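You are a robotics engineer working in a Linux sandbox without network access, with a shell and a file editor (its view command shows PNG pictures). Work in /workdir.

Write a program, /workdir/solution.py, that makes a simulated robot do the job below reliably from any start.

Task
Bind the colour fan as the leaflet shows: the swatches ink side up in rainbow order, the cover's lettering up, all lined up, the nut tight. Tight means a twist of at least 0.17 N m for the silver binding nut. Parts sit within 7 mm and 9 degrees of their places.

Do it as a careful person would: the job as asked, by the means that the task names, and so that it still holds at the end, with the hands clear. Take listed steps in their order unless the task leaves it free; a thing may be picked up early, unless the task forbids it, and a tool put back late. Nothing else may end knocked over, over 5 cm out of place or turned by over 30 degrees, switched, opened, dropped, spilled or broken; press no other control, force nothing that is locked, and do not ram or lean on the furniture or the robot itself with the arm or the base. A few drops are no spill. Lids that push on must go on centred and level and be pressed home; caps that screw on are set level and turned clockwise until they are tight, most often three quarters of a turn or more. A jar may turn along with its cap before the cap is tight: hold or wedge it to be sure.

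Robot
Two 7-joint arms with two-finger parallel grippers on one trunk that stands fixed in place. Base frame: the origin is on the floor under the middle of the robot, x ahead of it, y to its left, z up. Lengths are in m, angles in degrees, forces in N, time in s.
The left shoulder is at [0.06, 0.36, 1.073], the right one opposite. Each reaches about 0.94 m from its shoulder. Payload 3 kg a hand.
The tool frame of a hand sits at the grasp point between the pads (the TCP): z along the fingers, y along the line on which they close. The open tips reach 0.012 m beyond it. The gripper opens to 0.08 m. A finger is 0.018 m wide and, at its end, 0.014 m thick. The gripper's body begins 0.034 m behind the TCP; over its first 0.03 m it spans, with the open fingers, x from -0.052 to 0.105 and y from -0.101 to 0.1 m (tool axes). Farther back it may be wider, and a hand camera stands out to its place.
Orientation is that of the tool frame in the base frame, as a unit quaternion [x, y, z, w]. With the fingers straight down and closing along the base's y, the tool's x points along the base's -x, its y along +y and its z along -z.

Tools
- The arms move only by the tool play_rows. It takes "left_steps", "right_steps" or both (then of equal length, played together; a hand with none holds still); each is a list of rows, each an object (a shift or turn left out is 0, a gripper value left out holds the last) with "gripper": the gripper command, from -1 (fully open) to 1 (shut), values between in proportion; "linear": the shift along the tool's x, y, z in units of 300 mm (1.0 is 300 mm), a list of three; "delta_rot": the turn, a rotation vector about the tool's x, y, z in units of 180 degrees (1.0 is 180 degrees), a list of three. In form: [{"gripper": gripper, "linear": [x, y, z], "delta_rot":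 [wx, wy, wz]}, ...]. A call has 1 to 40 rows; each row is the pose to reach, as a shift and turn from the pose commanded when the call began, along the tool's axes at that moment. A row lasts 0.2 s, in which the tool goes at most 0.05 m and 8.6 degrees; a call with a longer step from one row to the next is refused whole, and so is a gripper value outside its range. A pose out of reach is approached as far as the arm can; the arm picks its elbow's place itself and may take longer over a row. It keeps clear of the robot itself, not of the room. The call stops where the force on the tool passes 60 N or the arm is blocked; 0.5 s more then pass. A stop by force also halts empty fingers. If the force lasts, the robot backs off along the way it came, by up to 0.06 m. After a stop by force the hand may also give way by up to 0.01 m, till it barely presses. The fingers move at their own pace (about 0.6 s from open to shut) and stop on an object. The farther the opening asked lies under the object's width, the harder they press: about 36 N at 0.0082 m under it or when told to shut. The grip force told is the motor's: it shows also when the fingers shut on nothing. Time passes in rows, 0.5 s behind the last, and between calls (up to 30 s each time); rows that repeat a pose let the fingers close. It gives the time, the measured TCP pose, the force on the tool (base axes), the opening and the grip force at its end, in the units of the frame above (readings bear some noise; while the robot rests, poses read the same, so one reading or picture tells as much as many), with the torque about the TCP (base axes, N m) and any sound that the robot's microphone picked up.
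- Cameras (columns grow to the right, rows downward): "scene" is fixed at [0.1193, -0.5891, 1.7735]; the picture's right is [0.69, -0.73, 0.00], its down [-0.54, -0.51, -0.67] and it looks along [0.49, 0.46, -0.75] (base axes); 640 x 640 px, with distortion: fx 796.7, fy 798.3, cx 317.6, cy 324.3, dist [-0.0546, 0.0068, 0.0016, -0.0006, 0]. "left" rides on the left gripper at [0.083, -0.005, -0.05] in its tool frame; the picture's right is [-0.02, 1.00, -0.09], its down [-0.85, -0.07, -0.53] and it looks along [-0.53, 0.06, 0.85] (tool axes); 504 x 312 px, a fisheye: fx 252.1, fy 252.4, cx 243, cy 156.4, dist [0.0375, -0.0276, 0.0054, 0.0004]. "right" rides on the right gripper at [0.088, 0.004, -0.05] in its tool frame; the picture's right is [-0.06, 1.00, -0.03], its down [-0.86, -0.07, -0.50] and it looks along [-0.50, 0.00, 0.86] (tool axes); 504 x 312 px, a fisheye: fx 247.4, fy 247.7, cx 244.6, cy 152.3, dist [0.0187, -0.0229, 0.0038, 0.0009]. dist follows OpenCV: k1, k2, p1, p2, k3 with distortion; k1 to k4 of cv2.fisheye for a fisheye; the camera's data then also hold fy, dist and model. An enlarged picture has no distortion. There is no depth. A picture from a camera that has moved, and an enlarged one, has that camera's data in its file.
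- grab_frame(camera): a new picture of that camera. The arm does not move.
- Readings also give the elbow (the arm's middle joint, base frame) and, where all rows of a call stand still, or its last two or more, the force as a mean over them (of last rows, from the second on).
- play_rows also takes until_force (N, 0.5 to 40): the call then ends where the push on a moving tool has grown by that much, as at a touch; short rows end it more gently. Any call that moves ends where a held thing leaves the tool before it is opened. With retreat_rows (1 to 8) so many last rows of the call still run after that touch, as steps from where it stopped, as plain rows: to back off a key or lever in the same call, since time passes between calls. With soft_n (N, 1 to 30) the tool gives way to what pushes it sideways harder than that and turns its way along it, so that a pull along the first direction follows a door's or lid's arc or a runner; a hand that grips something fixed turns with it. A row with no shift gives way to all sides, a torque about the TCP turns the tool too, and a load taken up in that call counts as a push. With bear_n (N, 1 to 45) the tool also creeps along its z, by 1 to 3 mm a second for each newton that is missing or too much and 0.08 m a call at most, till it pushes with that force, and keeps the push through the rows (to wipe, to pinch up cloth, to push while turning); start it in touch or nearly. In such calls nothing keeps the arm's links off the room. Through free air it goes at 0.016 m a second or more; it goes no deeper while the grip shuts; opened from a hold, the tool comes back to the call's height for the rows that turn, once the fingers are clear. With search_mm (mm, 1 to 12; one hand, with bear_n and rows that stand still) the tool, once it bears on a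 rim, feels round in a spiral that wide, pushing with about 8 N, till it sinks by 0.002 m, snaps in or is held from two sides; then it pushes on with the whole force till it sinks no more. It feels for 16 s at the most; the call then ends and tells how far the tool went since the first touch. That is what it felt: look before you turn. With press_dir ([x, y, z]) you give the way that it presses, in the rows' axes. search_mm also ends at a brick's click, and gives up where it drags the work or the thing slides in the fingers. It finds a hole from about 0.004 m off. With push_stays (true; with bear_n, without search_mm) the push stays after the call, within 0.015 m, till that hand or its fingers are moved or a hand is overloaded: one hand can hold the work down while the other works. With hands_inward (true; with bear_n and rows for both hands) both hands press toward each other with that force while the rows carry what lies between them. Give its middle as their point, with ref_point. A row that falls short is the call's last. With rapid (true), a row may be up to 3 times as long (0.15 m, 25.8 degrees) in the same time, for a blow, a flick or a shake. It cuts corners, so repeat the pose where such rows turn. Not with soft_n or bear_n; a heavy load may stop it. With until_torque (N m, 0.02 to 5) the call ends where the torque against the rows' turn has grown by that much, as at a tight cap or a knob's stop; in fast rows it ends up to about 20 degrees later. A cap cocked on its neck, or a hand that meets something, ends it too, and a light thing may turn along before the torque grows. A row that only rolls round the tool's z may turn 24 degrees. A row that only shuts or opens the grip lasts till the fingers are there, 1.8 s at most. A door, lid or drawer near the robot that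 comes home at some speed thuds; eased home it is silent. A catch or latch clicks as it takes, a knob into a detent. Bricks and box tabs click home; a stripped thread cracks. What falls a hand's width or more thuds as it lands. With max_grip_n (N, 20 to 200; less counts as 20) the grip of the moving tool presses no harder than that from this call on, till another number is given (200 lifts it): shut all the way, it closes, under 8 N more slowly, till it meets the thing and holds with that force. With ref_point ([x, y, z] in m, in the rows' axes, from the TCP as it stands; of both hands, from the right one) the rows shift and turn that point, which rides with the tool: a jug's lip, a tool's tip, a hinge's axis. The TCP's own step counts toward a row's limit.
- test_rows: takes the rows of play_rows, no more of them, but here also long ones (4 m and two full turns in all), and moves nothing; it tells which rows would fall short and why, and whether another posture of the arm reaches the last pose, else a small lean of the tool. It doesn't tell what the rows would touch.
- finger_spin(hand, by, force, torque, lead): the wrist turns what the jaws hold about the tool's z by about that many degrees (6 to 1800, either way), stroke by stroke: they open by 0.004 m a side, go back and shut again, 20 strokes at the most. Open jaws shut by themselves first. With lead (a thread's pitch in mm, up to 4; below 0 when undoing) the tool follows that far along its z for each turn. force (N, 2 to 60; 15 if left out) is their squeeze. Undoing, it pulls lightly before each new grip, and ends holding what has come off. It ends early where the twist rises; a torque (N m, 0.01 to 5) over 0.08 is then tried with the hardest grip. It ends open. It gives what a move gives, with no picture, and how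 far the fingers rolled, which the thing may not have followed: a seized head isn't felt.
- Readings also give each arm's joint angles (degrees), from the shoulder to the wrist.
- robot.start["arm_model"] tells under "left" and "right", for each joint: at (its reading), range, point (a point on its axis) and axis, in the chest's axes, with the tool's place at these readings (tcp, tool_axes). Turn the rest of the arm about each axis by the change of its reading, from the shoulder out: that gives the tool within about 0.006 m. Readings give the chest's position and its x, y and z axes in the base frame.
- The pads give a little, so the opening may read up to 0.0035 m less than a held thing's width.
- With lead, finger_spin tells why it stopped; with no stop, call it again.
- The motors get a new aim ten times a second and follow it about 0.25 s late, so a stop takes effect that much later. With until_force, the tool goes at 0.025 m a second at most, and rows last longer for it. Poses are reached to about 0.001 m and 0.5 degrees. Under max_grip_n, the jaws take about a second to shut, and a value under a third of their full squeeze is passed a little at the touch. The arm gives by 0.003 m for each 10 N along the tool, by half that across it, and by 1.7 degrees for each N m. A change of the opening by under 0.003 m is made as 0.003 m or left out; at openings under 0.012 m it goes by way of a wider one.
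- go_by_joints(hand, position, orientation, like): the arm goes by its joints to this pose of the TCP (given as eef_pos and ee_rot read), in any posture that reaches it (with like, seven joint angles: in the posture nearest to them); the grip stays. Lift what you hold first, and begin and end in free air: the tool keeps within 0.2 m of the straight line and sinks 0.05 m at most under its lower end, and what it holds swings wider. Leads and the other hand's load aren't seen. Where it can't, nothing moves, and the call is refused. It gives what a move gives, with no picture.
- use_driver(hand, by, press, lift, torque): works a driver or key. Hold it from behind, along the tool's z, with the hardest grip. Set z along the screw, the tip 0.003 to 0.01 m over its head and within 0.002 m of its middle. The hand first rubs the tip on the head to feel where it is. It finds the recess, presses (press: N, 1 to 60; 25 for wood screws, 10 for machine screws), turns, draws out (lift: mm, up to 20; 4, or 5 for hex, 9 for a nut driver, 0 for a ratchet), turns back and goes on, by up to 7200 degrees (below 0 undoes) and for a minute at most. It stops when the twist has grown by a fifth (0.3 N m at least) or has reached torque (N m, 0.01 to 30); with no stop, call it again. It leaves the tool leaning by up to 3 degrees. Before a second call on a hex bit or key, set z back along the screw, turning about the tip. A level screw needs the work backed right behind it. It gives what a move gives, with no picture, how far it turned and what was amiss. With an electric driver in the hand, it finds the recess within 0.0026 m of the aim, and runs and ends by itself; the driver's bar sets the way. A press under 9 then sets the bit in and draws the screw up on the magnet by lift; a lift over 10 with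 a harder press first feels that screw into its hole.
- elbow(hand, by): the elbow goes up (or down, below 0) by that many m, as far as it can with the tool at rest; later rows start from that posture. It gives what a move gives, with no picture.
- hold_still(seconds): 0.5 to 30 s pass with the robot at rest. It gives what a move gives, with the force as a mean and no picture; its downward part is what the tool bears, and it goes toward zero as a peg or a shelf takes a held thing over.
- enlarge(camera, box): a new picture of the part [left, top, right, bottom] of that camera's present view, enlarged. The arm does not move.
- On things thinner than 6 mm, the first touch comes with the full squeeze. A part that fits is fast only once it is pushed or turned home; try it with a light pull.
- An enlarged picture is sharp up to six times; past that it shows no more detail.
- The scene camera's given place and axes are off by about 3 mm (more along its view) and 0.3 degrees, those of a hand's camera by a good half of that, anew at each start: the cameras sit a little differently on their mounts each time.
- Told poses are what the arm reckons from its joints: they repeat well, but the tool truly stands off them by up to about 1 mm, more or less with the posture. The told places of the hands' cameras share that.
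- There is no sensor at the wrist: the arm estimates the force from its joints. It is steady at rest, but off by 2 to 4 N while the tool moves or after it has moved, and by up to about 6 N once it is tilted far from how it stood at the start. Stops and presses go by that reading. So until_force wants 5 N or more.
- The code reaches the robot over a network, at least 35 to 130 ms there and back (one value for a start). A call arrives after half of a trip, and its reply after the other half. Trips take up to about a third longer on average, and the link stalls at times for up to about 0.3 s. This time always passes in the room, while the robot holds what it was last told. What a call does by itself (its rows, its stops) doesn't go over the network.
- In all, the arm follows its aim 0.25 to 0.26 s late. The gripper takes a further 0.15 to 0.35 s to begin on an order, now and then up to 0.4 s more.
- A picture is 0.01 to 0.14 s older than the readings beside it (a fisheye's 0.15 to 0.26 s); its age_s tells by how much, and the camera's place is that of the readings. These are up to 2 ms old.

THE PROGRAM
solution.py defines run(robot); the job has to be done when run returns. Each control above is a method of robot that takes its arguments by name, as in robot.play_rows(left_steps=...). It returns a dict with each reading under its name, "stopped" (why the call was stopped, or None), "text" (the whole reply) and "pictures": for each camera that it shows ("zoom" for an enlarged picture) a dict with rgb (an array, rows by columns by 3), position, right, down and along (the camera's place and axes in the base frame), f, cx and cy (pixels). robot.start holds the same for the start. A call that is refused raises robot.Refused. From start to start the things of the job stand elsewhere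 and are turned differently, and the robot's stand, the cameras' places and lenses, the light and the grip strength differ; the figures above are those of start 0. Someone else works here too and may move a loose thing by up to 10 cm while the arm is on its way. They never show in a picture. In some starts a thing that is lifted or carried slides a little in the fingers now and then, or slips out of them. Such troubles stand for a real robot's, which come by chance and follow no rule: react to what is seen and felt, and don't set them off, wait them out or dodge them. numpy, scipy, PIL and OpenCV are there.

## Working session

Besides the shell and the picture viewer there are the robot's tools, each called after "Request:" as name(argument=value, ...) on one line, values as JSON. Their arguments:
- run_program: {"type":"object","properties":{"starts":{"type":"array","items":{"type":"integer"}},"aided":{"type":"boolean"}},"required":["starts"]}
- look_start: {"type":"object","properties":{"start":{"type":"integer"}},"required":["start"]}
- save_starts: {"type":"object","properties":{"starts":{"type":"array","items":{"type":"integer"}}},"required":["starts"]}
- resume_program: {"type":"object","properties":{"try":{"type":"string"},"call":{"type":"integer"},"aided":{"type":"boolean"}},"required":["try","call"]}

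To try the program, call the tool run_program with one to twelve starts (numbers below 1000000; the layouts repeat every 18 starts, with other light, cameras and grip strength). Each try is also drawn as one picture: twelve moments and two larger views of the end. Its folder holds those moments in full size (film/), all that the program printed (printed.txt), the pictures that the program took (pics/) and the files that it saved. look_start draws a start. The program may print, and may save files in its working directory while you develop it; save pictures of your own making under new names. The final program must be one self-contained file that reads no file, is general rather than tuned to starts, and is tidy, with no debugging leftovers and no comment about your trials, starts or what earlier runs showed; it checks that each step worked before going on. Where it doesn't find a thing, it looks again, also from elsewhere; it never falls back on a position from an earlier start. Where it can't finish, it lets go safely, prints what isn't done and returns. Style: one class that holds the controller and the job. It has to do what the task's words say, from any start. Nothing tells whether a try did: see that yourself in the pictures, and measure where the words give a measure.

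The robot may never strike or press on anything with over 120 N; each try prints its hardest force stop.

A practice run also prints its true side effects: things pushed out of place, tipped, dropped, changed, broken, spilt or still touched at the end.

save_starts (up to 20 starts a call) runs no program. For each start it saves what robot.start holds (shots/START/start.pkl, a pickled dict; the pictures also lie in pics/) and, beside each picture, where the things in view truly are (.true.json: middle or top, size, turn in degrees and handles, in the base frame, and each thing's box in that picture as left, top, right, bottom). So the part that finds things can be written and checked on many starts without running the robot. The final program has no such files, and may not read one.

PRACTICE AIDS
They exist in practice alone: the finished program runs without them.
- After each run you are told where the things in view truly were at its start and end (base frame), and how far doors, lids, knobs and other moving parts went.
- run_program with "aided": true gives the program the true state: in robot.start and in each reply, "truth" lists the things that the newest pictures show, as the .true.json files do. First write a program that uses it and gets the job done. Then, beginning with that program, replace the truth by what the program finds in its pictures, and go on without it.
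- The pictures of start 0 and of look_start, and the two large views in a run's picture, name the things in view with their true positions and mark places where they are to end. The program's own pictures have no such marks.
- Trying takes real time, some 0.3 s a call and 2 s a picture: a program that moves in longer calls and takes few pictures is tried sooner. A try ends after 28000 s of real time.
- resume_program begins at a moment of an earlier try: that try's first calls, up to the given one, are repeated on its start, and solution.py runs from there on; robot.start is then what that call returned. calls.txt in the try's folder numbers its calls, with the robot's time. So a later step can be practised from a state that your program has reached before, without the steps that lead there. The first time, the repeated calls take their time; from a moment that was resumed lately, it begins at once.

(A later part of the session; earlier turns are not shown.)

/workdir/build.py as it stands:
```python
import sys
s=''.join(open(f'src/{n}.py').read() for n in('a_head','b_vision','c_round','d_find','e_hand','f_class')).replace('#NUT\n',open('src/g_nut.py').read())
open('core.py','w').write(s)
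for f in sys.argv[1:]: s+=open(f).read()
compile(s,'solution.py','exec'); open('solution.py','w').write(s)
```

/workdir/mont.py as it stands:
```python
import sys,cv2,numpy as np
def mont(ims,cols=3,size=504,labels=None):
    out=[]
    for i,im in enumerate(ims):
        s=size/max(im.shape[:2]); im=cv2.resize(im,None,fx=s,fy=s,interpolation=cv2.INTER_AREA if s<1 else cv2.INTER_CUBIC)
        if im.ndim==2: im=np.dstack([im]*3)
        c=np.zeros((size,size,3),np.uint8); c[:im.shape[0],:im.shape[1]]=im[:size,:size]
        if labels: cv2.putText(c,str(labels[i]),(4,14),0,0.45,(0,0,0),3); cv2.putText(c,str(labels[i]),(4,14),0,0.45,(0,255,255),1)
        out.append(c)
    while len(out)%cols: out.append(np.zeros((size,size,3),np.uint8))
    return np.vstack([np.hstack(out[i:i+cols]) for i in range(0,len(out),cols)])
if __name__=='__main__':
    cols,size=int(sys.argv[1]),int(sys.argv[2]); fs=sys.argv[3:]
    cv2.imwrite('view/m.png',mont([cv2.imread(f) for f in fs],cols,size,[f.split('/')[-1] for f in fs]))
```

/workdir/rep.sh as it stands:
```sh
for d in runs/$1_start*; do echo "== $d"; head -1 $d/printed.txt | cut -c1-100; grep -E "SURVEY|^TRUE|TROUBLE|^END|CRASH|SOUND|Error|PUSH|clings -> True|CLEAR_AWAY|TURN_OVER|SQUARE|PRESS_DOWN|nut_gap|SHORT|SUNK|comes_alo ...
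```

View /workdir/view/m.png

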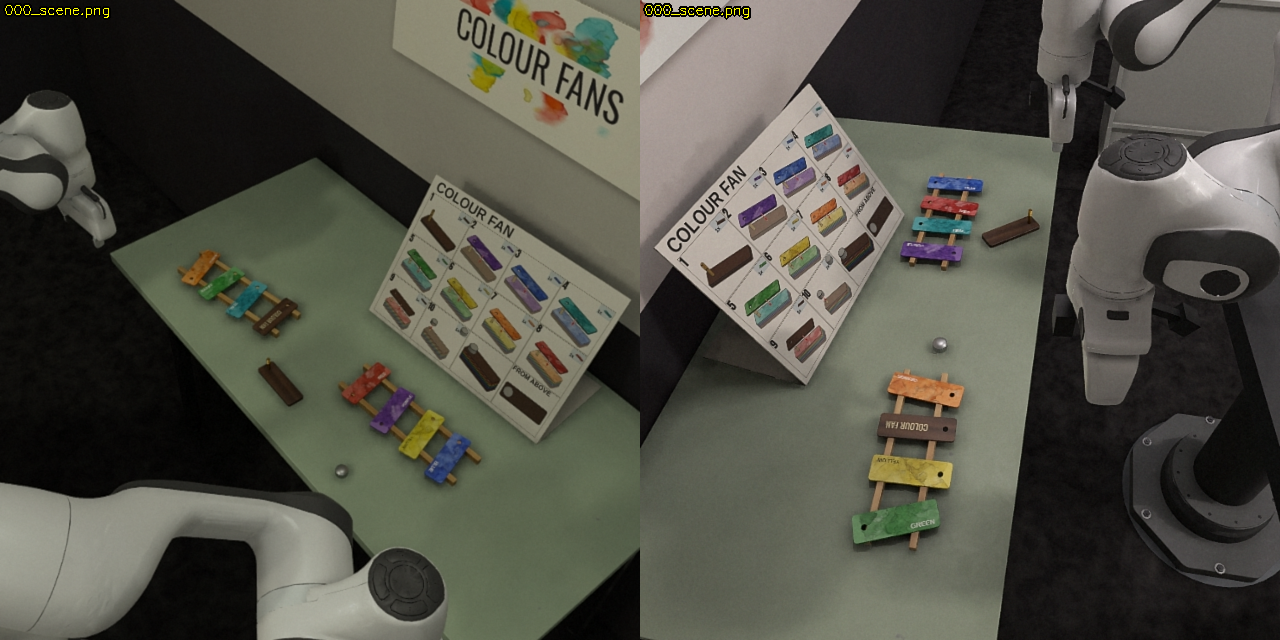

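```bash
cd /workdir && python3 mont.py 6 330 $(for s in $(seq 7003 7020); do echo shots/$s/pics/000_scene.png; done)
```

```text
(no output)
```

View /workdir/view/m.png

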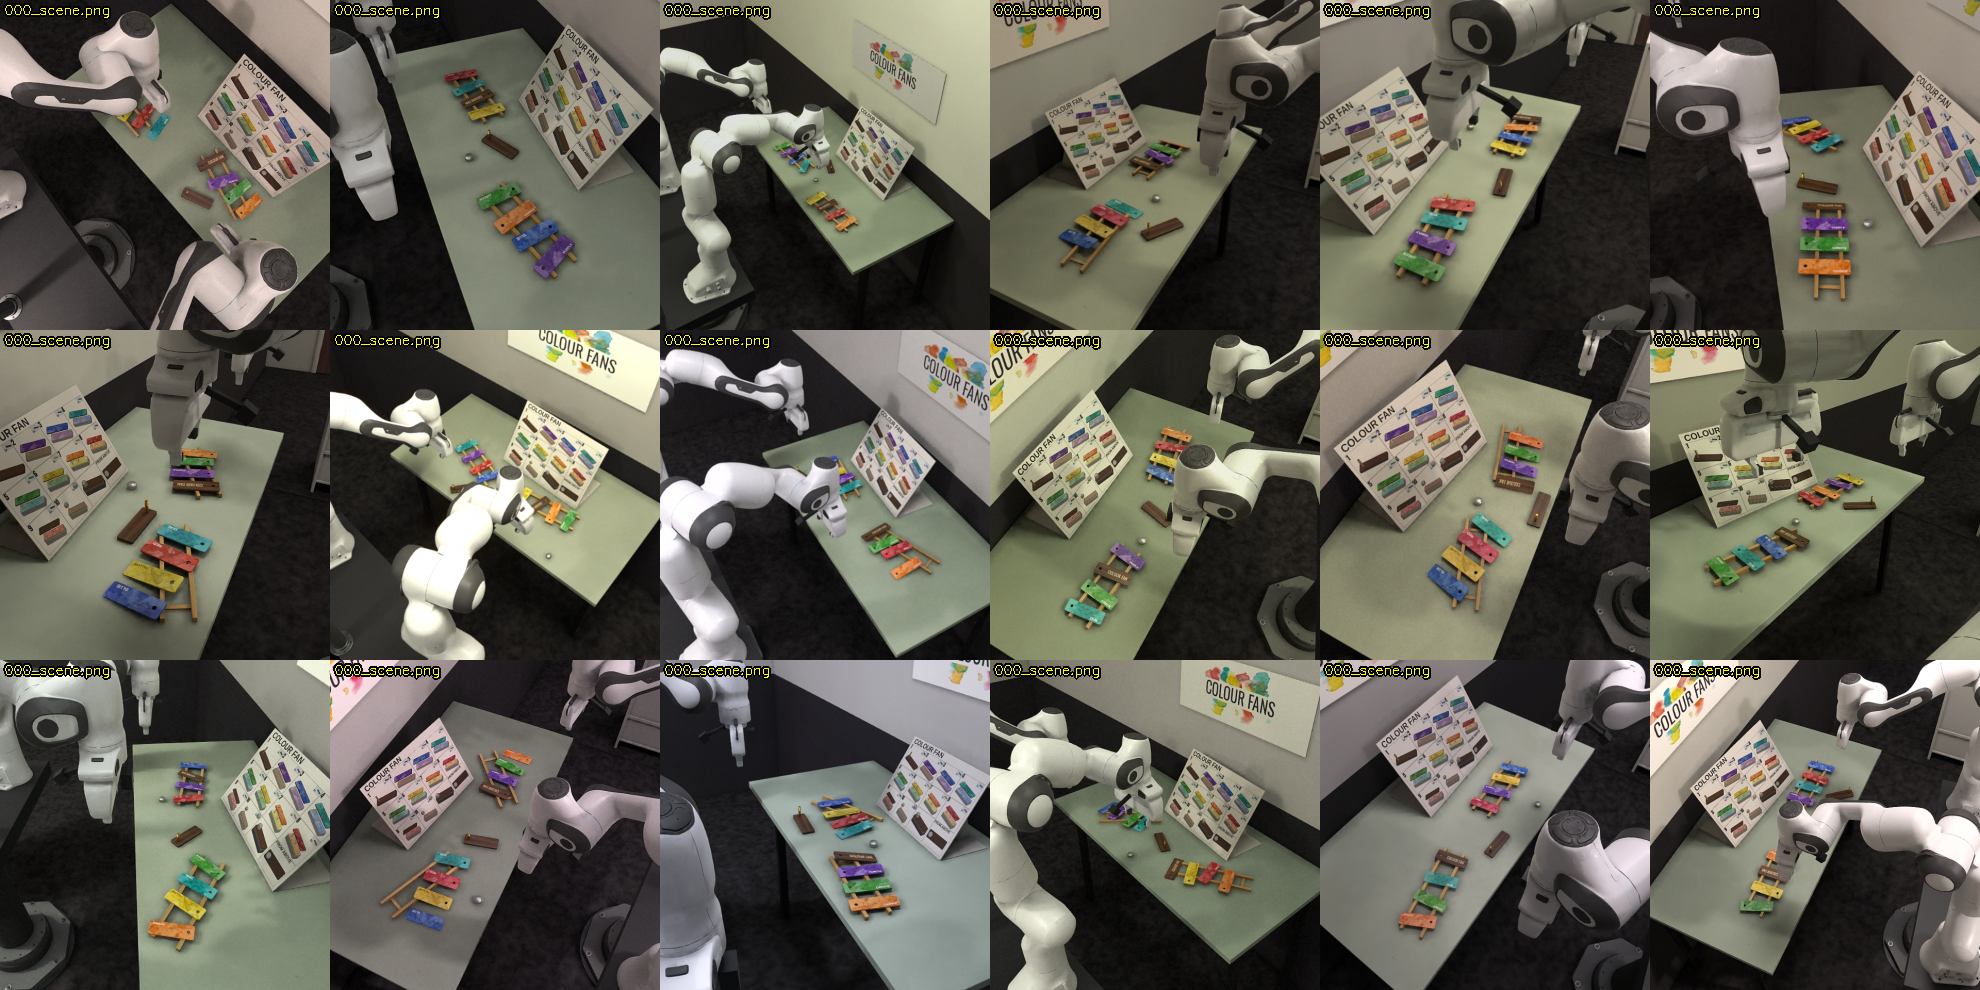

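```bash
cd /workdir && python3 build.py dev.py && df -h . | tail -1
```

```text
/dev/vda        252G  6.6G   75G   9% /
```

Request:
run_program(starts=[149,150,151,152,153,154,155,156,157,158,159,160], aided=true)

```text
start 149: the program ran to its end; ended at 623 s after 465 calls; force stops 0; side effects: none; picture: runs/052_start149/film.png
truly, at the start (base frame, m): fan back cover middle [0.602, -0.078, 0.757], turned -84.0 degrees; purple swatch middle [0.698, 0.205, 0.75], turned -3.0 degrees; blue swatch middle [0.628, -0.308, 0.75], turned -3.0 degrees; teal swatch middle [0.7, 0.132, 0.75], turned 5.0 degrees; green swatch middle [0.696, 0.275, 0.75], turned -5.0 degrees; yellow swatch middle [0.634, -0.238, 0.75], turned -9.0 degrees; orange swatch middle [0.625, -0.379, 0.75], turned 13.0 degrees; red swatch middle [0.703, 0.07, 0.75], turned 10.0 degrees; fan front cover middle [0.625, -0.45, 0.75], turned 5.0 degrees; silver binding nut middle [0.812, -0.331, 0.743], turned 121.0 degrees; drying rack middle [0.635, -0.345, 0.741], turned -93.0 degrees; drying rack middle [0.704, 0.172, 0.741], turned -88.0 degrees
truly, at the end (base frame, m): fan back cover middle [0.601, -0.074, 0.757], turned -87.0 degrees; purple swatch middle [0.601, -0.074, 0.744], turned -87.0 degrees; blue swatch middle [0.601, -0.075, 0.747], turned -87.0 degrees; teal swatch middle [0.601, -0.075, 0.75], turned -87.0 degrees; green swatch middle [0.601, -0.075, 0.753], turned -86.0 degrees; yellow swatch middle [0.601, -0.075, 0.756], turned -86.0 degrees; orange swatch middle [0.601, -0.075, 0.759], turned -87.0 degrees; red swatch middle [0.601, -0.075, 0.762], turned -87.0 degrees; fan front cover middle [0.601, -0.075, 0.766], turned -87.0 degrees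; silver binding nut middle [0.598, -0.03, 0.777], turned 77.0 degrees; drying rack middle [0.635, -0.345, 0.741], turned -93.0 degrees

start 150: the program ran to its end; ended at 752 s after 530 calls; force stops 0; side effects: none; picture: runs/052_start150/film.png
truly, at the start (base frame, m): fan back cover middle [0.72, -0.151, 0.758], turned -36.0 degrees; purple swatch middle [0.679, -0.307, 0.752], turned -22.0 degrees; blue swatch middle [0.774, 0.216, 0.747], turned 12.0 degrees; teal swatch middle [0.826, 0.031, 0.752], turned 18.0 degrees; green swatch middle [0.655, -0.367, 0.752], turned -22.0 degrees; yellow swatch middle [0.788, 0.152, 0.752], turned 12.0 degrees; orange swatch middle [0.63, -0.428, 0.752], turned -22.0 degrees; red swatch middle [0.802, 0.088, 0.752], turned 12.0 degrees; fan front cover middle [0.704, -0.244, 0.746], turned -22.0 degrees; silver binding nut middle [0.793, -0.339, 0.744], turned -82.0 degrees; drying rack middle [0.661, -0.383, 0.742], turned -112.0 degrees; drying rack middle [0.784, 0.11, 0.742], turned -50.0 degrees
truly, at the end (base frame, m): fan back cover middle [0.641, -0.078, 0.758], turned -71.0 degrees; purple swatch middle [0.641, -0.078, 0.746], turned -70.0 degrees; blue swatch middle [0.641, -0.078, 0.749], turned -70.0 degrees; teal swatch middle [0.64, -0.078, 0.752], turned -70.0 degrees; green swatch middle [0.64, -0.078, 0.755], turned -70.0 degrees; yellow swatch middle [0.64, -0.078, 0.758], turned -70.0 degrees; orange swatch middle [0.641, -0.078, 0.761], turned -70.0 degrees; red swatch middle [0.64, -0.078, 0.764], turned -71.0 degrees; fan front cover middle [0.64, -0.078, 0.767], turned -71.0 degrees; silver binding nut middle [0.626, -0.036, 0.778], turned -48.0 degrees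; drying rack middle [0.661, -0.383, 0.742], turned -112.0 degrees

start 151: the program ran to its end; ended at 825 s after 558 calls; force stops 0; side effects: none; picture: runs/052_start151/film.png
truly, at the start (base frame, m): fan back cover middle [0.766, 0.079, 0.756], turned 83.0 degrees; purple swatch middle [0.698, -0.171, 0.747], turned 15.0 degrees; blue swatch middle [0.685, 0.293, 0.741], turned -13.0 degrees; teal swatch middle [0.643, 0.097, 0.747], turned -12.0 degrees; green swatch middle [0.715, -0.236, 0.747], turned 15.0 degrees; yellow swatch middle [0.67, 0.228, 0.745], turned -13.0 degrees; orange swatch middle [0.716, -0.289, 0.747], turned 8.0 degrees; red swatch middle [0.657, 0.163, 0.747], turned -12.0 degrees; fan front cover middle [0.671, -0.113, 0.748], turned 13.0 degrees; silver binding nut middle [0.844, -0.067, 0.741], turned -168.0 degrees; drying rack middle [0.687, -0.204, 0.739], turned -63.0 degrees; drying rack middle [0.635, 0.184, 0.739], turned -70.0 degrees; colour fan leaflet middle [0.987, 0.052, 0.857], turned -92.0 degrees
truly, at the end (base frame, m): fan back cover middle [0.584, 0.006, 0.756], turned -72.0 degrees; purple swatch middle [0.584, 0.005, 0.743], turned -72.0 degrees; blue swatch middle [0.584, 0.005, 0.746], turned -72.0 degrees; teal swatch middle [0.584, 0.005, 0.749], turned -71.0 degrees; green swatch middle [0.584, 0.005, 0.752], turned -71.0 degrees; yellow swatch middle [0.583, 0.006, 0.755], turned -71.0 degrees; orange swatch middle [0.583, 0.005, 0.759], turned -72.0 degrees; red swatch middle [0.583, 0.006, 0.762], turned -72.0 degrees; fan front cover middle [0.583, 0.005, 0.765], turned -72.0 degrees; silver binding nut middle [0.569, 0.05, 0.777], turned 134.0 degrees

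start 152: the program ran to its end; ended at 769 s after 532 calls; force stops 0; side effects: none; picture: runs/052_start152/film.png
truly, at the start (base frame, m): fan back cover middle [0.635, 0.196, 0.76], turned -35.0 degrees; purple swatch middle [0.802, 0.298, 0.755], turned 168.0 degrees; blue swatch middle [0.763, 0.153, 0.755], turned 157.0 degrees; teal swatch middle [0.825, 0.369, 0.755], turned 165.0 degrees; green swatch middle [0.83, -0.269, 0.755], turned -168.0 degrees; yellow swatch middle [0.783, -0.042, 0.755], turned -171.0 degrees; orange swatch middle [0.815, -0.196, 0.755], turned 16.0 degrees; red swatch middle [0.779, 0.218, 0.755], turned -11.0 degrees; fan front cover middle [0.803, -0.123, 0.755], turned 172.0 degrees; silver binding nut middle [0.64, -0.315, 0.747], turned 98.0 degrees; drying rack middle [0.797, 0.258, 0.746], turned -106.0 degrees
truly, at the end (base frame, m): fan back cover middle [0.631, 0.045, 0.76], turned 75.0 degrees; purple swatch middle [0.631, 0.044, 0.748], turned 75.0 degrees; blue swatch middle [0.631, 0.044, 0.751], turned 75.0 degrees; teal swatch middle [0.631, 0.044, 0.754], turned 75.0 degrees; green swatch middle [0.631, 0.044, 0.757], turned 75.0 degrees; yellow swatch middle [0.631, 0.044, 0.759], turned 75.0 degrees; orange swatch middle [0.631, 0.044, 0.762], turned 75.0 degrees; red swatch middle [0.631, 0.044, 0.765], turned 75.0 degrees; fan front cover middle [0.632, 0.044, 0.768], turned 75.0 degrees; silver binding nut middle [0.62, 0.004, 0.779], turned -11.0 degrees

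start 153: the program ran to its end; ended at 1153 s after 827 calls; force stops 0; side effects: the hand isn't clear of sf blue; picture: runs/052_start153/film.png
truly, at the start (base frame, m): fan back cover middle [0.684, 0.27, 0.772], turned -75.0 degrees; purple swatch middle [0.828, 0.167, 0.764], turned 2.0 degrees; blue swatch middle [0.825, 0.312, 0.764], turned 1.0 degrees; teal swatch middle [0.829, 0.105, 0.764], turned 1.0 degrees; green swatch middle [0.778, -0.246, 0.764], turned -1.0 degrees; yellow swatch middle [0.813, 0.224, 0.764], turned -5.0 degrees; orange swatch middle [0.788, -0.385, 0.759], turned 0.0 degrees; red swatch middle [0.803, -0.296, 0.764], turned -3.0 degrees; fan front cover middle [0.785, -0.177, 0.763], turned 1.0 degrees; silver binding nut middle [0.724, 0.059, 0.758], turned -61.0 degrees; drying rack middle [0.839, -0.31, 0.755], turned -71.0 degrees; drying rack middle [0.835, 0.178, 0.755], turned -100.0 degrees
truly, at the end (base frame, m): fan back cover middle [0.641, 0.082, 0.772], turned 70.0 degrees; purple swatch middle [0.641, 0.081, 0.76], turned 70.0 degrees; blue swatch middle [0.695, 0.271, 0.75], turned 69.0 degrees; teal swatch middle [0.829, 0.105, 0.764], turned 1.0 degrees; green swatch middle [0.778, -0.246, 0.764], turned -1.0 degrees; yellow swatch middle [0.811, 0.223, 0.764], turned -6.0 degrees; orange swatch middle [0.788, -0.385, 0.759], turned 0.0 degrees; red swatch middle [0.803, -0.296, 0.764], turned -3.0 degrees; fan front cover middle [0.785, -0.177, 0.763], turned 1.0 degrees; silver binding nut middle [0.724, 0.059, 0.758], turned -61.0 degrees; drying rack middle [0.835, 0.178, 0.755], turned -100.0 degrees; colour fan leaflet middle [1.023, 0.056, 0.883], turned -95.0 degrees

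start 154: the program ran to its end; ended at 876 s after 590 calls; force stops 0; side effects: none; picture: runs/052_start154/film.png
truly, at the start (base frame, m): fan back cover middle [0.748, 0.01, 0.767], turned -31.0 degrees; purple swatch middle [0.803, 0.202, 0.76], turned 156.0 degrees; blue swatch middle [0.767, -0.162, 0.76], turned 163.0 degrees; teal swatch middle [0.88, 0.413, 0.76], turned 171.0 degrees; green swatch middle [0.855, 0.35, 0.76], turned 158.0 degrees; yellow swatch middle [0.767, -0.229, 0.76], turned 170.0 degrees; orange swatch middle [0.755, -0.377, 0.76], turned -11.0 degrees; red swatch middle [0.763, -0.306, 0.76], turned 180.0 degrees; fan front cover middle [0.832, 0.273, 0.761], turned 170.0 degrees; silver binding nut middle [0.772, 0.13, 0.754], turned -36.0 degrees; drying rack middle [0.77, -0.271, 0.752], turned -94.0 degrees
truly, at the end (base frame, m): fan back cover middle [0.684, 0.009, 0.767], turned 67.0 degrees; purple swatch middle [0.684, 0.009, 0.755], turned 67.0 degrees; blue swatch middle [0.684, 0.009, 0.758], turned 67.0 degrees; teal swatch middle [0.684, 0.009, 0.761], turned 67.0 degrees; green swatch middle [0.684, 0.009, 0.764], turned 67.0 degrees; yellow swatch middle [0.684, 0.009, 0.767], turned 67.0 degrees; orange swatch middle [0.684, 0.009, 0.77], turned 67.0 degrees; red swatch middle [0.684, 0.009, 0.773], turned 67.0 degrees; fan front cover middle [0.685, 0.009, 0.777], turned 67.0 degrees; silver binding nut middle [0.667, -0.032, 0.788], turned 168.0 degrees

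start 155: the program ran to its end; ended at 851 s after 618 calls; force stops 0; side effects: none; picture: runs/052_start155/film.png
truly, at the start (base frame, m): fan back cover middle [0.625, 0.059, 0.771], turned -93.0 degrees; purple swatch middle [0.732, -0.076, 0.761], turned 4.0 degrees; blue swatch middle [0.811, 0.377, 0.759], turned -19.0 degrees; teal swatch middle [0.746, 0.182, 0.761], turned -19.0 degrees; green swatch middle [0.738, -0.144, 0.76], turned 4.0 degrees; yellow swatch middle [0.79, 0.312, 0.763], turned -18.0 degrees; orange swatch middle [0.743, -0.213, 0.759], turned 4.0 degrees; red swatch middle [0.768, 0.247, 0.763], turned -18.0 degrees; fan front cover middle [0.727, -0.004, 0.76], turned 5.0 degrees; silver binding nut middle [0.821, 0.099, 0.757], turned 134.0 degrees; drying rack middle [0.768, 0.296, 0.754], turned -77.0 degrees
truly, at the end (base frame, m): fan back cover middle [0.64, 0.069, 0.771], turned 68.0 degrees; purple swatch middle [0.64, 0.069, 0.758], turned 69.0 degrees; blue swatch middle [0.64, 0.069, 0.761], turned 69.0 degrees; teal swatch middle [0.64, 0.069, 0.765], turned 69.0 degrees; green swatch middle [0.64, 0.069, 0.768], turned 69.0 degrees; yellow swatch middle [0.64, 0.069, 0.771], turned 69.0 degrees; orange swatch middle [0.641, 0.069, 0.774], turned 68.0 degrees; red swatch middle [0.641, 0.069, 0.777], turned 68.0 degrees; fan front cover middle [0.641, 0.069, 0.781], turned 68.0 degrees; silver binding nut middle [0.622, 0.024, 0.793], turned 131.0 degrees

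start 156: the program ran to its end; ended at 662 s after 532 calls; force stops 0; side effects: none; picture: runs/052_start156/film.png
truly, at the start (base frame, m): fan back cover middle [0.633, -0.168, 0.759], turned 50.0 degrees; purple swatch middle [0.78, -0.211, 0.754], turned 15.0 degrees; blue swatch middle [0.655, 0.196, 0.754], turned -1.0 degrees; teal swatch middle [0.662, 0.269, 0.754], turned -176.0 degrees; green swatch middle [0.665, 0.343, 0.754], turned 1.0 degrees; yellow swatch middle [0.777, -0.275, 0.754], turned 7.0 degrees; orange swatch middle [0.769, -0.132, 0.754], turned 7.0 degrees; red swatch middle [0.774, -0.062, 0.754], turned 0.0 degrees; fan front cover middle [0.648, 0.126, 0.754], turned 10.0 degrees; silver binding nut middle [0.711, 0.061, 0.746], turned -147.0 degrees; drying rack middle [0.659, 0.233, 0.745], turned -97.0 degrees; drying rack middle [0.778, -0.17, 0.745], turned -87.0 degrees
truly, at the end (base frame, m): fan back cover middle [0.602, -0.126, 0.759], turned -70.0 degrees; purple swatch middle [0.602, -0.126, 0.747], turned -70.0 degrees; blue swatch middle [0.601, -0.126, 0.75], turned -70.0 degrees; teal swatch middle [0.602, -0.126, 0.753], turned -70.0 degrees; green swatch middle [0.602, -0.126, 0.756], turned -70.0 degrees; yellow swatch middle [0.602, -0.126, 0.758], turned -70.0 degrees; orange swatch middle [0.602, -0.126, 0.761], turned -70.0 degrees; red swatch middle [0.601, -0.126, 0.764], turned -70.0 degrees; fan front cover middle [0.601, -0.126, 0.767], turned -70.0 degrees; silver binding nut middle [0.587, -0.086, 0.778], turned -128.0 degrees

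start 157: the program ran to its end; ended at 474 s after 293 calls; force stops 0; side effects: none; picture: runs/052_start157/film.png
truly, at the start (base frame, m): fan back cover middle [0.755, 0.019, 0.757], turned 41.0 degrees; purple swatch middle [0.778, 0.286, 0.751], turned -15.0 degrees; blue swatch middle [0.803, 0.439, 0.751], turned 173.0 degrees; teal swatch middle [0.773, -0.186, 0.751], turned 145.0 degrees; green swatch middle [0.806, -0.118, 0.751], turned 135.0 degrees; yellow swatch middle [0.736, -0.246, 0.751], turned 142.0 degrees; orange swatch middle [0.701, -0.322, 0.751], turned 171.0 degrees; red swatch middle [0.768, 0.208, 0.751], turned -172.0 degrees; fan front cover middle [0.789, 0.358, 0.752], turned 146.0 degrees; silver binding nut middle [0.672, 0.211, 0.744], turned -13.0 degrees; drying rack middle [0.757, -0.22, 0.743], turned -118.0 degrees; drying rack middle [0.791, 0.322, 0.743], turned -99.0 degrees
truly, at the end (base frame, m): fan back cover middle [0.685, 0.007, 0.757], turned 70.0 degrees; purple swatch middle [0.684, 0.008, 0.746], turned 72.0 degrees; blue swatch middle [0.684, 0.007, 0.748], turned 72.0 degrees; teal swatch middle [0.684, 0.008, 0.751], turned 72.0 degrees; green swatch middle [0.684, 0.007, 0.754], turned 71.0 degrees; yellow swatch middle [0.684, 0.008, 0.757], turned 71.0 degrees; orange swatch middle [0.698, -0.322, 0.751], turned 171.0 degrees; red swatch middle [0.768, 0.208, 0.751], turned -172.0 degrees; fan front cover middle [0.789, 0.358, 0.752], turned 146.0 degrees; silver binding nut middle [0.672, 0.211, 0.744], turned -13.0 degrees; drying rack middle [0.761, -0.22, 0.743], turned -117.0 degrees
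Stopped because the orange is not where it was. Not done: adding the orange, adding the red, adding the front cover, binding the fan with the nut.

start 158: the program ran to its end; ended at 754 s after 545 calls; force stops 0; side effects: none; picture: runs/052_start158/film.png
truly, at the start (base frame, m): fan back cover middle [0.729, 0.197, 0.754], turned -160.0 degrees; purple swatch middle [0.81, -0.093, 0.746], turned 5.0 degrees; blue swatch middle [0.73, 0.537, 0.732], turned 13.0 degrees; teal swatch middle [0.771, 0.318, 0.746], turned 18.0 degrees; green swatch middle [0.816, -0.165, 0.742], turned 4.0 degrees; yellow swatch middle [0.746, 0.467, 0.741], turned 13.0 degrees; orange swatch middle [0.821, -0.236, 0.732], turned 5.0 degrees; red swatch middle [0.761, 0.397, 0.746], turned 13.0 degrees; fan front cover middle [0.804, -0.022, 0.747], turned 5.0 degrees; silver binding nut middle [0.617, 0.393, 0.74], turned 94.0 degrees; drying rack middle [0.811, 0.443, 0.738], turned -106.0 degrees; drying rack middle [0.83, -0.089, 0.738], turned -41.0 degrees
truly, at the end (base frame, m): fan back cover middle [0.669, 0.036, 0.754], turned 68.0 degrees; purple swatch middle [0.669, 0.036, 0.741], turned 68.0 degrees; blue swatch middle [0.669, 0.036, 0.744], turned 68.0 degrees; teal swatch middle [0.669, 0.035, 0.747], turned 68.0 degrees; green swatch middle [0.669, 0.035, 0.751], turned 68.0 degrees; yellow swatch middle [0.669, 0.035, 0.754], turned 68.0 degrees; orange swatch middle [0.669, 0.035, 0.757], turned 68.0 degrees; red swatch middle [0.669, 0.035, 0.76], turned 68.0 degrees; fan front cover middle [0.669, 0.035, 0.763], turned 69.0 degrees; silver binding nut middle [0.652, -0.006, 0.775], turned -88.0 degrees

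start 159: the program ran to its end; ended at 825 s after 577 calls; force stops 0; side effects: none; picture: runs/052_start159/film.png
truly, at the start (base frame, m): fan back cover middle [0.682, 0.282, 0.765], turned -84.0 degrees; purple swatch middle [0.791, -0.034, 0.756], turned -3.0 degrees; blue swatch middle [0.82, 0.395, 0.756], turned 7.0 degrees; teal swatch middle [0.84, 0.197, 0.75], turned 18.0 degrees; green swatch middle [0.788, -0.104, 0.756], turned -3.0 degrees; yellow swatch middle [0.824, 0.314, 0.756], turned 6.0 degrees; orange swatch middle [0.784, -0.173, 0.756], turned -3.0 degrees; red swatch middle [0.837, 0.257, 0.753], turned 6.0 degrees; fan front cover middle [0.795, 0.035, 0.756], turned -3.0 degrees; silver binding nut middle [0.874, 0.102, 0.751], turned -68.0 degrees; drying rack middle [0.769, -0.076, 0.748], turned -84.0 degrees
truly, at the end (base frame, m): fan back cover middle [0.667, 0.136, 0.765], turned -78.0 degrees; purple swatch middle [0.667, 0.136, 0.752], turned -78.0 degrees; blue swatch middle [0.667, 0.136, 0.755], turned -78.0 degrees; teal swatch middle [0.667, 0.136, 0.759], turned -77.0 degrees; green swatch middle [0.667, 0.136, 0.762], turned -77.0 degrees; yellow swatch middle [0.667, 0.136, 0.765], turned -77.0 degrees; orange swatch middle [0.668, 0.136, 0.768], turned -78.0 degrees; red swatch middle [0.668, 0.135, 0.771], turned -77.0 degrees; fan front cover middle [0.668, 0.135, 0.775], turned -77.0 degrees; silver binding nut middle [0.657, 0.182, 0.787], turned -64.0 degrees

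start 160: the program ran to its end; ended at 936 s after 680 calls; force stops 0; side effects: none; picture: runs/052_start160/film.png
truly, at the start (base frame, m): fan back cover middle [0.77, -0.087, 0.767], turned 62.0 degrees; purple swatch middle [0.766, 0.201, 0.759], turned 13.0 degrees; blue swatch middle [0.761, 0.272, 0.754], turned 12.0 degrees; teal swatch middle [0.805, 0.064, 0.757], turned 11.0 degrees; green swatch middle [0.78, 0.114, 0.759], turned 12.0 degrees; yellow swatch middle [0.713, -0.315, 0.759], turned 32.0 degrees; orange swatch middle [0.782, -0.437, 0.759], turned 25.0 degrees; red swatch middle [0.767, -0.361, 0.759], turned 14.0 degrees; fan front cover middle [0.691, -0.241, 0.746], turned 29.0 degrees; silver binding nut middle [0.615, -0.063, 0.754], turned -150.0 degrees; drying rack middle [0.788, 0.145, 0.751], turned -43.0 degrees; drying rack middle [0.773, -0.386, 0.751], turned -61.0 degrees
truly, at the end (base frame, m): fan back cover middle [0.686, -0.008, 0.767], turned -70.0 degrees; purple swatch middle [0.685, -0.007, 0.755], turned -70.0 degrees; blue swatch middle [0.685, -0.007, 0.758], turned -69.0 degrees; teal swatch middle [0.686, -0.008, 0.761], turned -69.0 degrees; green swatch middle [0.686, -0.008, 0.764], turned -69.0 degrees; yellow swatch middle [0.686, -0.008, 0.767], turned -69.0 degrees; orange swatch middle [0.685, -0.007, 0.77], turned -70.0 degrees; red swatch middle [0.686, -0.008, 0.773], turned -69.0 degrees; fan front cover middle [0.686, -0.008, 0.777], turned -69.0 degrees; silver binding nut middle [0.67, 0.035, 0.788], turned 5.0 degrees; drying rack middle [0.773, -0.386, 0.751], turned -61.0 degrees
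```

```bash
cd /workdir && bash rep.sh 052 14 | cut -c1-900
```

```text
== runs/052_start149
SURVEY 0.7338 1.0148  []|TRUE 0.734 1.0166|SAVED 269 red 1.019|SUNK [4.7]|nut_gap -> 0.0005 v98 |END 622.6 1870 18 front cover| putdowns 0 sights 9
== runs/052_start150
SURVEY 0.7353 1.0155  []|TRUE 0.735 1.0166|SAVED 300 red 1.016|PUSH <front cover[704.3 -243.8 748.3] h157.8 t25.6 sup=1> <[76.0 1.7 3.6] h-179.9 t25.6 cos=3.06 right way[22.|SUNK [2.5]|nut_gap -> 0.0005 v103 |END 751.8 2270 22 front cover| putdowns 2 sights 9
== runs/052_start151
SURVEY 0.7317 1.0676  []|TRUE 0.732 1.0666|PUSH <green[715.8 -236.2 749.2] h-165.5 t0.0 sup=1 mis=0.0147> <[79.1 0.0 4.0] h180.0 t0.0 cos=4.14 right way[|SAVED 324 red 1.069|SUNK [3.4]|nut_gap -> 0.0002 v115 |END 824.8 1834 29 front cover| putdowns 3 sights 9
== runs/052_start152
SURVEY 0.7383 0.9508  []|TRUE 0.738 0.9500|SAVED 300 red 0.959|SUNK [3.7]|nut_gap -> -0.0001 v108 |END 768.8 1944 23 front cover| putdowns 2 sights 9
== runs/052_start153
SURVEY 0.7491 1.0271  []|TRUE 0.749 1.05|TROUBLE thread the blue slipped out of the fingers # 112 v 26|TROUBLE take the blue slipped out of the fingers # 146 v 33|TROUBLE take the blue slipped out of the fingers # 285 v 60|TROUBLE fetch no good hold on the blue was found # 456 v 93|TROUBLE fetch no good hold on the blue was found # 626 v 126|TROUBLE fetch no good hold on the blue was found # 796 v 159|CRASH Traceback (most recent call last):|if s.reading['clock']-s.t0>1150 or s.troubles>7: raise SystemError('cut off')|SystemError: cut off|END 1152.5 1034 55 purple| putdowns 34 sights 1
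== runs/052_start154
SURVEY 0.7452 1.0214  []|TRUE 0.744 1.0250|TROUBLE thread the purple slipped out of the fingers # 60 v 13|#317 play_rows right [727.8 -15.2 835.1] y74.3 t0.8 F[-2.1, -1.1, -1.2] Mz0.1 w0.0291 g0.0 J15 @461.2 stopped |TROUBLE thread the red slipped out of the fingers # 317 v 83|SAVED 371 red 1.034|SUNK [3.0]|nut_gap -> -0.0002 v120 |END 875.5 2005 25 front cover| putdowns 4 sights 9
== runs/052_start155
SURVEY 0.747 1.0746  []|TRUE 0.747 1.0833|TROUBLE take the purple is not where it was # 51 v 11|PUSH <purple[692.6 -62.4 760.1] h-178.4 t8.5 sup=0.992> <[-79.9 0.0 1.8] h0.2 t8.5 cos=8.35 right way[-50.0 -1|SAVED 332 red 1.083|TROUBLE thread the front cover slipped out of the fingers # 370 v 95|SUNK [3.2]|nut_gap -> 0.0001 v128 |END 851.0 2074 32 front cover| putdowns 4 sights 9
== runs/052_start156
SURVEY 0.7377 0.9591  []|TRUE 0.737 0.9583|SAVED 280 red 0.959|SUNK [4.3]|nut_gap -> 0.0010 v101 |END 661.5 1936 22 front cover| putdowns 1 sights 9
== runs/052_start157
Stopped because the orange is not where it was. Not done: adding the orange, adding the red, adding 
SURVEY 0.7362 0.9248  []|TRUE 0.736 0.9333|TROUBLE take the orange is not where it was # 226 v 62|TROUBLE take the orange is not where it was # 233 v 64|TROUBLE take the orange is not where it was # 240 v 66|PUSH <orange[699.0 -322.5 753.3] h-9.0 t0.0 sup=0.969 mis=0.0205> <[-71.5 -0.0 4.0] h0.0 t0.0 cos=3.5 right wa|TROUBLE take the orange is not where it was # 256 v 69|TROUBLE take the orange is not where it was # 263 v 71|TROUBLE take the orange is not where it was # 270 v 73|PUSH <orange[721.0 -327.0 753.3] h-8.2 t0.0 sup=0.962 mis=0.0206> <[71.5 -0.0 4.0] h180.0 t0.0 cos=3.65 right |TROUBLE take the orange is not where it was # 286 v 76|TROUBLE take the orange is not where it was # 293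 v 78|CRASH Traceback (most recent call last):|if s.reading['clock']-s.t0>1150 or s.troubles>7: raise SystemError('cut off')| putdowns 1 sights 5
== runs/052_start158
SURVEY 0.731 1.0285  []|TRUE 0.73 1.0333|SAVED 272 red 1.029|SUNK [2.4]|nut_gap -> 0.0006 v102 |END 753.6 1916 21 front cover| putdowns 2 sights 9
== runs/052_start159
SURVEY 0.7414 1.0500  []|TRUE 0.741 1.0666|SAVED 314 red 1.071|SUNK [5.0]|nut_gap -> 0.0008 v121 |END 825.2 1895 42 front cover| putdowns 5 sights 9
== runs/052_start160
SURVEY 0.7444 1.0268  []|TRUE 0.744 1.0333|TROUBLE thread the blue slipped out of the fingers # 89 v 22|PUSH <blue[723.0 53.3 747.5] h123.4 t0.0 sup=0.961 mis=0.0008> <[0.0 0.0 13.0] h-123.4 t0.0 cos=4.51 left way[|PUSH <blue[678.8 120.9 747.5] h122.9 t0.0 sup=0.954 mis=0.0072> <[25.0 0.0 13.0] h-122.9 t0.0 cos=4.94 left wa|TROUBLE take the fingers missed the blue # 130 v 31|PUSH <blue[629.5 130.1 747.5] h122.1 t0.0 sup=0.99 mis=0.0034> <[-0.0 -0.0 13.0] h-122.1 t0.0 cos=13.3 left wa|CLEAR_AWAY <blue[635.4 153.8 747.5] h124.8 t0.0 sup=0.965 mis=0.0007> green|TROUBLE take the fingers did not get beside the green # 153 v 36|PUSH <blue[635.2 153.1 747.5] h124.7 t0.0 sup=0.975 mis=0.0046> <[-0.0 -0.0 13.0] h-124.7 t0.0 cos=3.72 left w|TROUBLE thread the blue slipped out of the fingers # 189 v 44|PUSH <teal[723.4 117.9 747.5] h169.3 t0.0 sup=0.841 mis=0.0082> <[0.0 -0.0 13.0] h-169.3 t0.0 cos
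```

```bash
cd /workdir && awk '/ADD_PLATE blue/{f=1} f' runs/052_start153/log.txt | grep -vE "^ *#" | sed 's/^ *//' | cut -c1-150 | head -48; echo; awk '/ADD_PLATE orange/{f=1} f' runs/052_start157/log.txt | grep -vE "^ *#" | sed 's/^ *//' | cut -c1-170 | head -16
```

```text
ADD_PLATE blue
FETCH blue
find -> <blue[824.3 310.9 766.6] h-179.1 t0.0 sup=1 mis=0.0217> v24 true [0.825, 0.312, 0.764] -179.0 0
choose_grip -> <[-3.1 0.0 4.0] h0.0 t0.0 cos=1.49 ope=0.0505 left> v24 
TAKE <blue[824.3 310.9 766.6] h-179.1 t0.0 sup=1 mis=0.0217> <[-3.1 0.0 4.0] h0.0 t0.0 cos=1.49 ope=0.0505 left>
take -> left v25 
check_load -> v26 v26 <blue[1.2 0.0 9.5] h-0.2 t0.3 sup=0.969 mis=0.0232>
fetch -> left v26 
THREAD left
TROUBLE thread the blue slipped out of the fingers # 112 v 26
ADD_PLATE blue
find -> <blue[775.2 229.8 764.4] h-156.5 t11.0 sup=1> v27 true [0.777, 0.23, 0.762] -156.0 10
on_post -> False v27 
FETCH blue
find -> <blue[775.0 229.2 764.8] h-156.2 t11.0 sup=1> v28 true [0.777, 0.23, 0.762] -156.0 10
choose_grip -> <[21.9 0.0 4.0] h0.0 t0.0 cos=4.47 ope=0.0503 left> v28 
TAKE <blue[775.0 229.2 764.8] h-156.2 t11.0 sup=1> <[21.9 0.0 4.0] h0.0 t0.0 cos=4.47 ope=0.0503 left>
take -> left v29 
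check_load -> v30 v30 <blue[-25.2 0.4 6.4] h-0.6 t1.3 sup=0.964>
PUT_DOWN left
choose_spot -> <blue[694.0 252.0 752.3] h-96.3 t0.0> v30 
clings -> False v31 
find -> <blue[692.4 251.5 752.3] h-96.8 t0.0 sup=1 mis=0.0102> v32 true [0.693, 0.252, 0.75] -97.0 0
choose_grip -> <[-43.7 0.0 4.0] h0.0 t0.0 cos=5.46 ope=0.0502 left> v32 
TAKE <blue[692.4 251.5 752.3] h-96.8 t0.0 sup=1 mis=0.0102> <[-43.7 0.0 4.0] h0.0 t0.0 cos=5.46 ope=0.0502 left>
TROUBLE take the blue slipped out of the fingers # 146 v 33
ADD_PLATE blue
find -> <blue[695.0 266.6 752.3] h-106.0 t0.0 sup=1 mis=0.0089> v34 true [0.696, 0.267, 0.75] -106.0 0
on_post -> False v34 
FETCH blue
find -> <blue[695.0 266.6 752.3] h-106.0 t0.0 sup=1 mis=0.00953> v35 true [0.696, 0.267, 0.75] -106.0 0
choose_grip -> <[-40.6 0.0 4.0] h0.0 t0.0 cos=5.42 ope=0.0502 left> v35 
TAKE <blue[695.0 266.6 752.3] h-106.0 t0.0 sup=1 mis=0.00953> <[-40.6 0.0 4.0] h0.0 t0.0 cos=5.42 ope=0.0502 left>
take -> left v36 
check_load -> v37 v37 <blue[40.4 -0.1 9.9] h-0.2 t0.4 sup=0.903 mis=0.0197>
PUT_DOWN left
choose_spot -> <blue[694.0 270.0 752.3] h-106.2 t0.0> v37 
clings -> False v38 
find -> <blue[693.4 270.6 752.3] h-106.2 t0.0 sup=1 mis=0.0108> v39 true [0.695, 0.271, 0.75] -106.0 0
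choose_grip -> <[-37.5 0.0 4.0] h0.0 t0.0 cos=5.37 ope=0.0502 left> v39 
TAKE <blue[693.4 270.6 752.3] h-106.2 t0.0 sup=1 mis=0.0108> <[-37.5 0.0 4.0] h0.0 t0.0 cos=5.37 ope=0.0502 left>
take -> left v40 
check_load -> v41 v41 <blue[36.6 0.1 9.7] h0.0 t0.2 sup=0.91 mis=0.0223>
PUT_DOWN left
choose_spot -> <blue[694.0 270.0 752.3] h-106.4 t0.0> v41 
clings -> False v42 
find -> <blue[693.8 269.8 752.3] h-106.5 t0.0 sup=1 mis=0.00844> v43 true [0.695, 0.271, 0.75] -106.0 0
choose_grip -> <[-40.6 0.0 4.0] h0.0 t0.0 cos=5.42 ope=0.0502 left> v43 

ADD_PLATE orange
FETCH orange
find -> <orange[699.0 -322.3 753.3] h-9.0 t0.0 sup=0.973 mis=0.0214> v61 true [0.701, -0.322, 0.751] -9.0 0
choose_grip -> <[-2.8 0.0 4.0] h0.0 t0.0 cos=0.992 ope=0.0456 right> v61 
TAKE <orange[699.0 -322.3 753.3] h-9.0 t0.0 sup=0.973 mis=0.0214> <[-2.8 0.0 4.0] h0.0 t0.0 cos=0.992 ope=0.0456 right>
TROUBLE take the orange is not where it was # 226 v 62
ADD_PLATE orange
FETCH orange
find -> <orange[699.3 -322.4 753.3] h-9.0 t0.0 sup=0.968 mis=0.0199> v63 true [0.701, -0.322, 0.751] -9.0 0
choose_grip -> <[-13.8 0.0 4.0] h0.0 t0.0 cos=2.15 ope=0.0456 right> v63 
TAKE <orange[699.3 -322.4 753.3] h-9.0 t0.0 sup=0.968 mis=0.0199> <[-13.8 0.0 4.0] h0.0 t0.0 cos=2.15 ope=0.0456 right>
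TROUBLE take the orange is not where it was # 233 v 64
ADD_PLATE orange
FETCH orange
find -> <orange[699.2 -322.2 753.3] h-9.0 t0.0 sup=0.971 mis=0.0211> v65 true [0.701, -0.322, 0.751] -9.0 0
choose_grip -> <[-22.1 0.0 4.0] h0.0 t0.0 cos=2.27 ope=0.0456 right> v65 
```

```bash
cd /workdir && cat t_log.py; python3 mont.py 4 480 runs/052_start157/v061.jpg runs/052_start157/v062.jpg runs/052_start153/v043.jpg runs/052_start153/v044.jpg
```

```text
import pickle,cv2,numpy as np
from core import *
import core
def states(run):
    out=[]
    with open(f'runs/{run}/states.pkl','rb') as f:
        while True:
            try: out.append(pickle.load(f))
            except EOFError: return out
def ctl(run,k=-1):
    s=FanBinder.__new__(FanBinder); vars(s).update(states(run)[k])
    s.area=lattice(np.arange(*WORK_DEPTHS, CELL), np.arange(*WORK_WIDTHS, CELL), [s.table])[:, :, 0]
    for p in s.parts.values(): vars(p).setdefault('face_down',False)
    vars(s).setdefault('cleared',[])
    return s
def raw(run):
    out={}
    with open(f'runs/{run}/views.pkl','rb') as f:
        while True:
            try: t=pickle.load(f); out[t[0]]=t
            except EOFError: return out
def getview(run,n,s=None):
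    s=s or ctl(run); _,pic,cam,tool,op,hand,held=raw(run)[n]
    pic=dict(pic,rgb=cv2.imread(f'runs/{run}/v{n:03d}.jpg')[:,:,::-1])
    if n<=6: cam=shifted(cam,-tool.R@s.camera_error[hand])
    v=make_view(pic,cam,tool,op,s.area[::3,::3][s.bare[::3,::3]],getattr(s,"table_tints",{hand:[]})[hand]); v.hand=hand; v.held=held and changed(held,face_down=getattr(held,'face_down',False)); v.n=n; v.im=np.ascontiguousarray(pic['rgb'][:,:,::-1]); return v
def dots(v,pts,col=(0,0,255),im=None,k=1):
    for p in project(v,np.asarray(pts).reshape(-1,3)): cv2.circle(v.im if im is None else im,tuple(int(x) for x in np.round(((p+.5)*k-.5)*8)),8,col,-1,cv2.LINE_AA,3)
```

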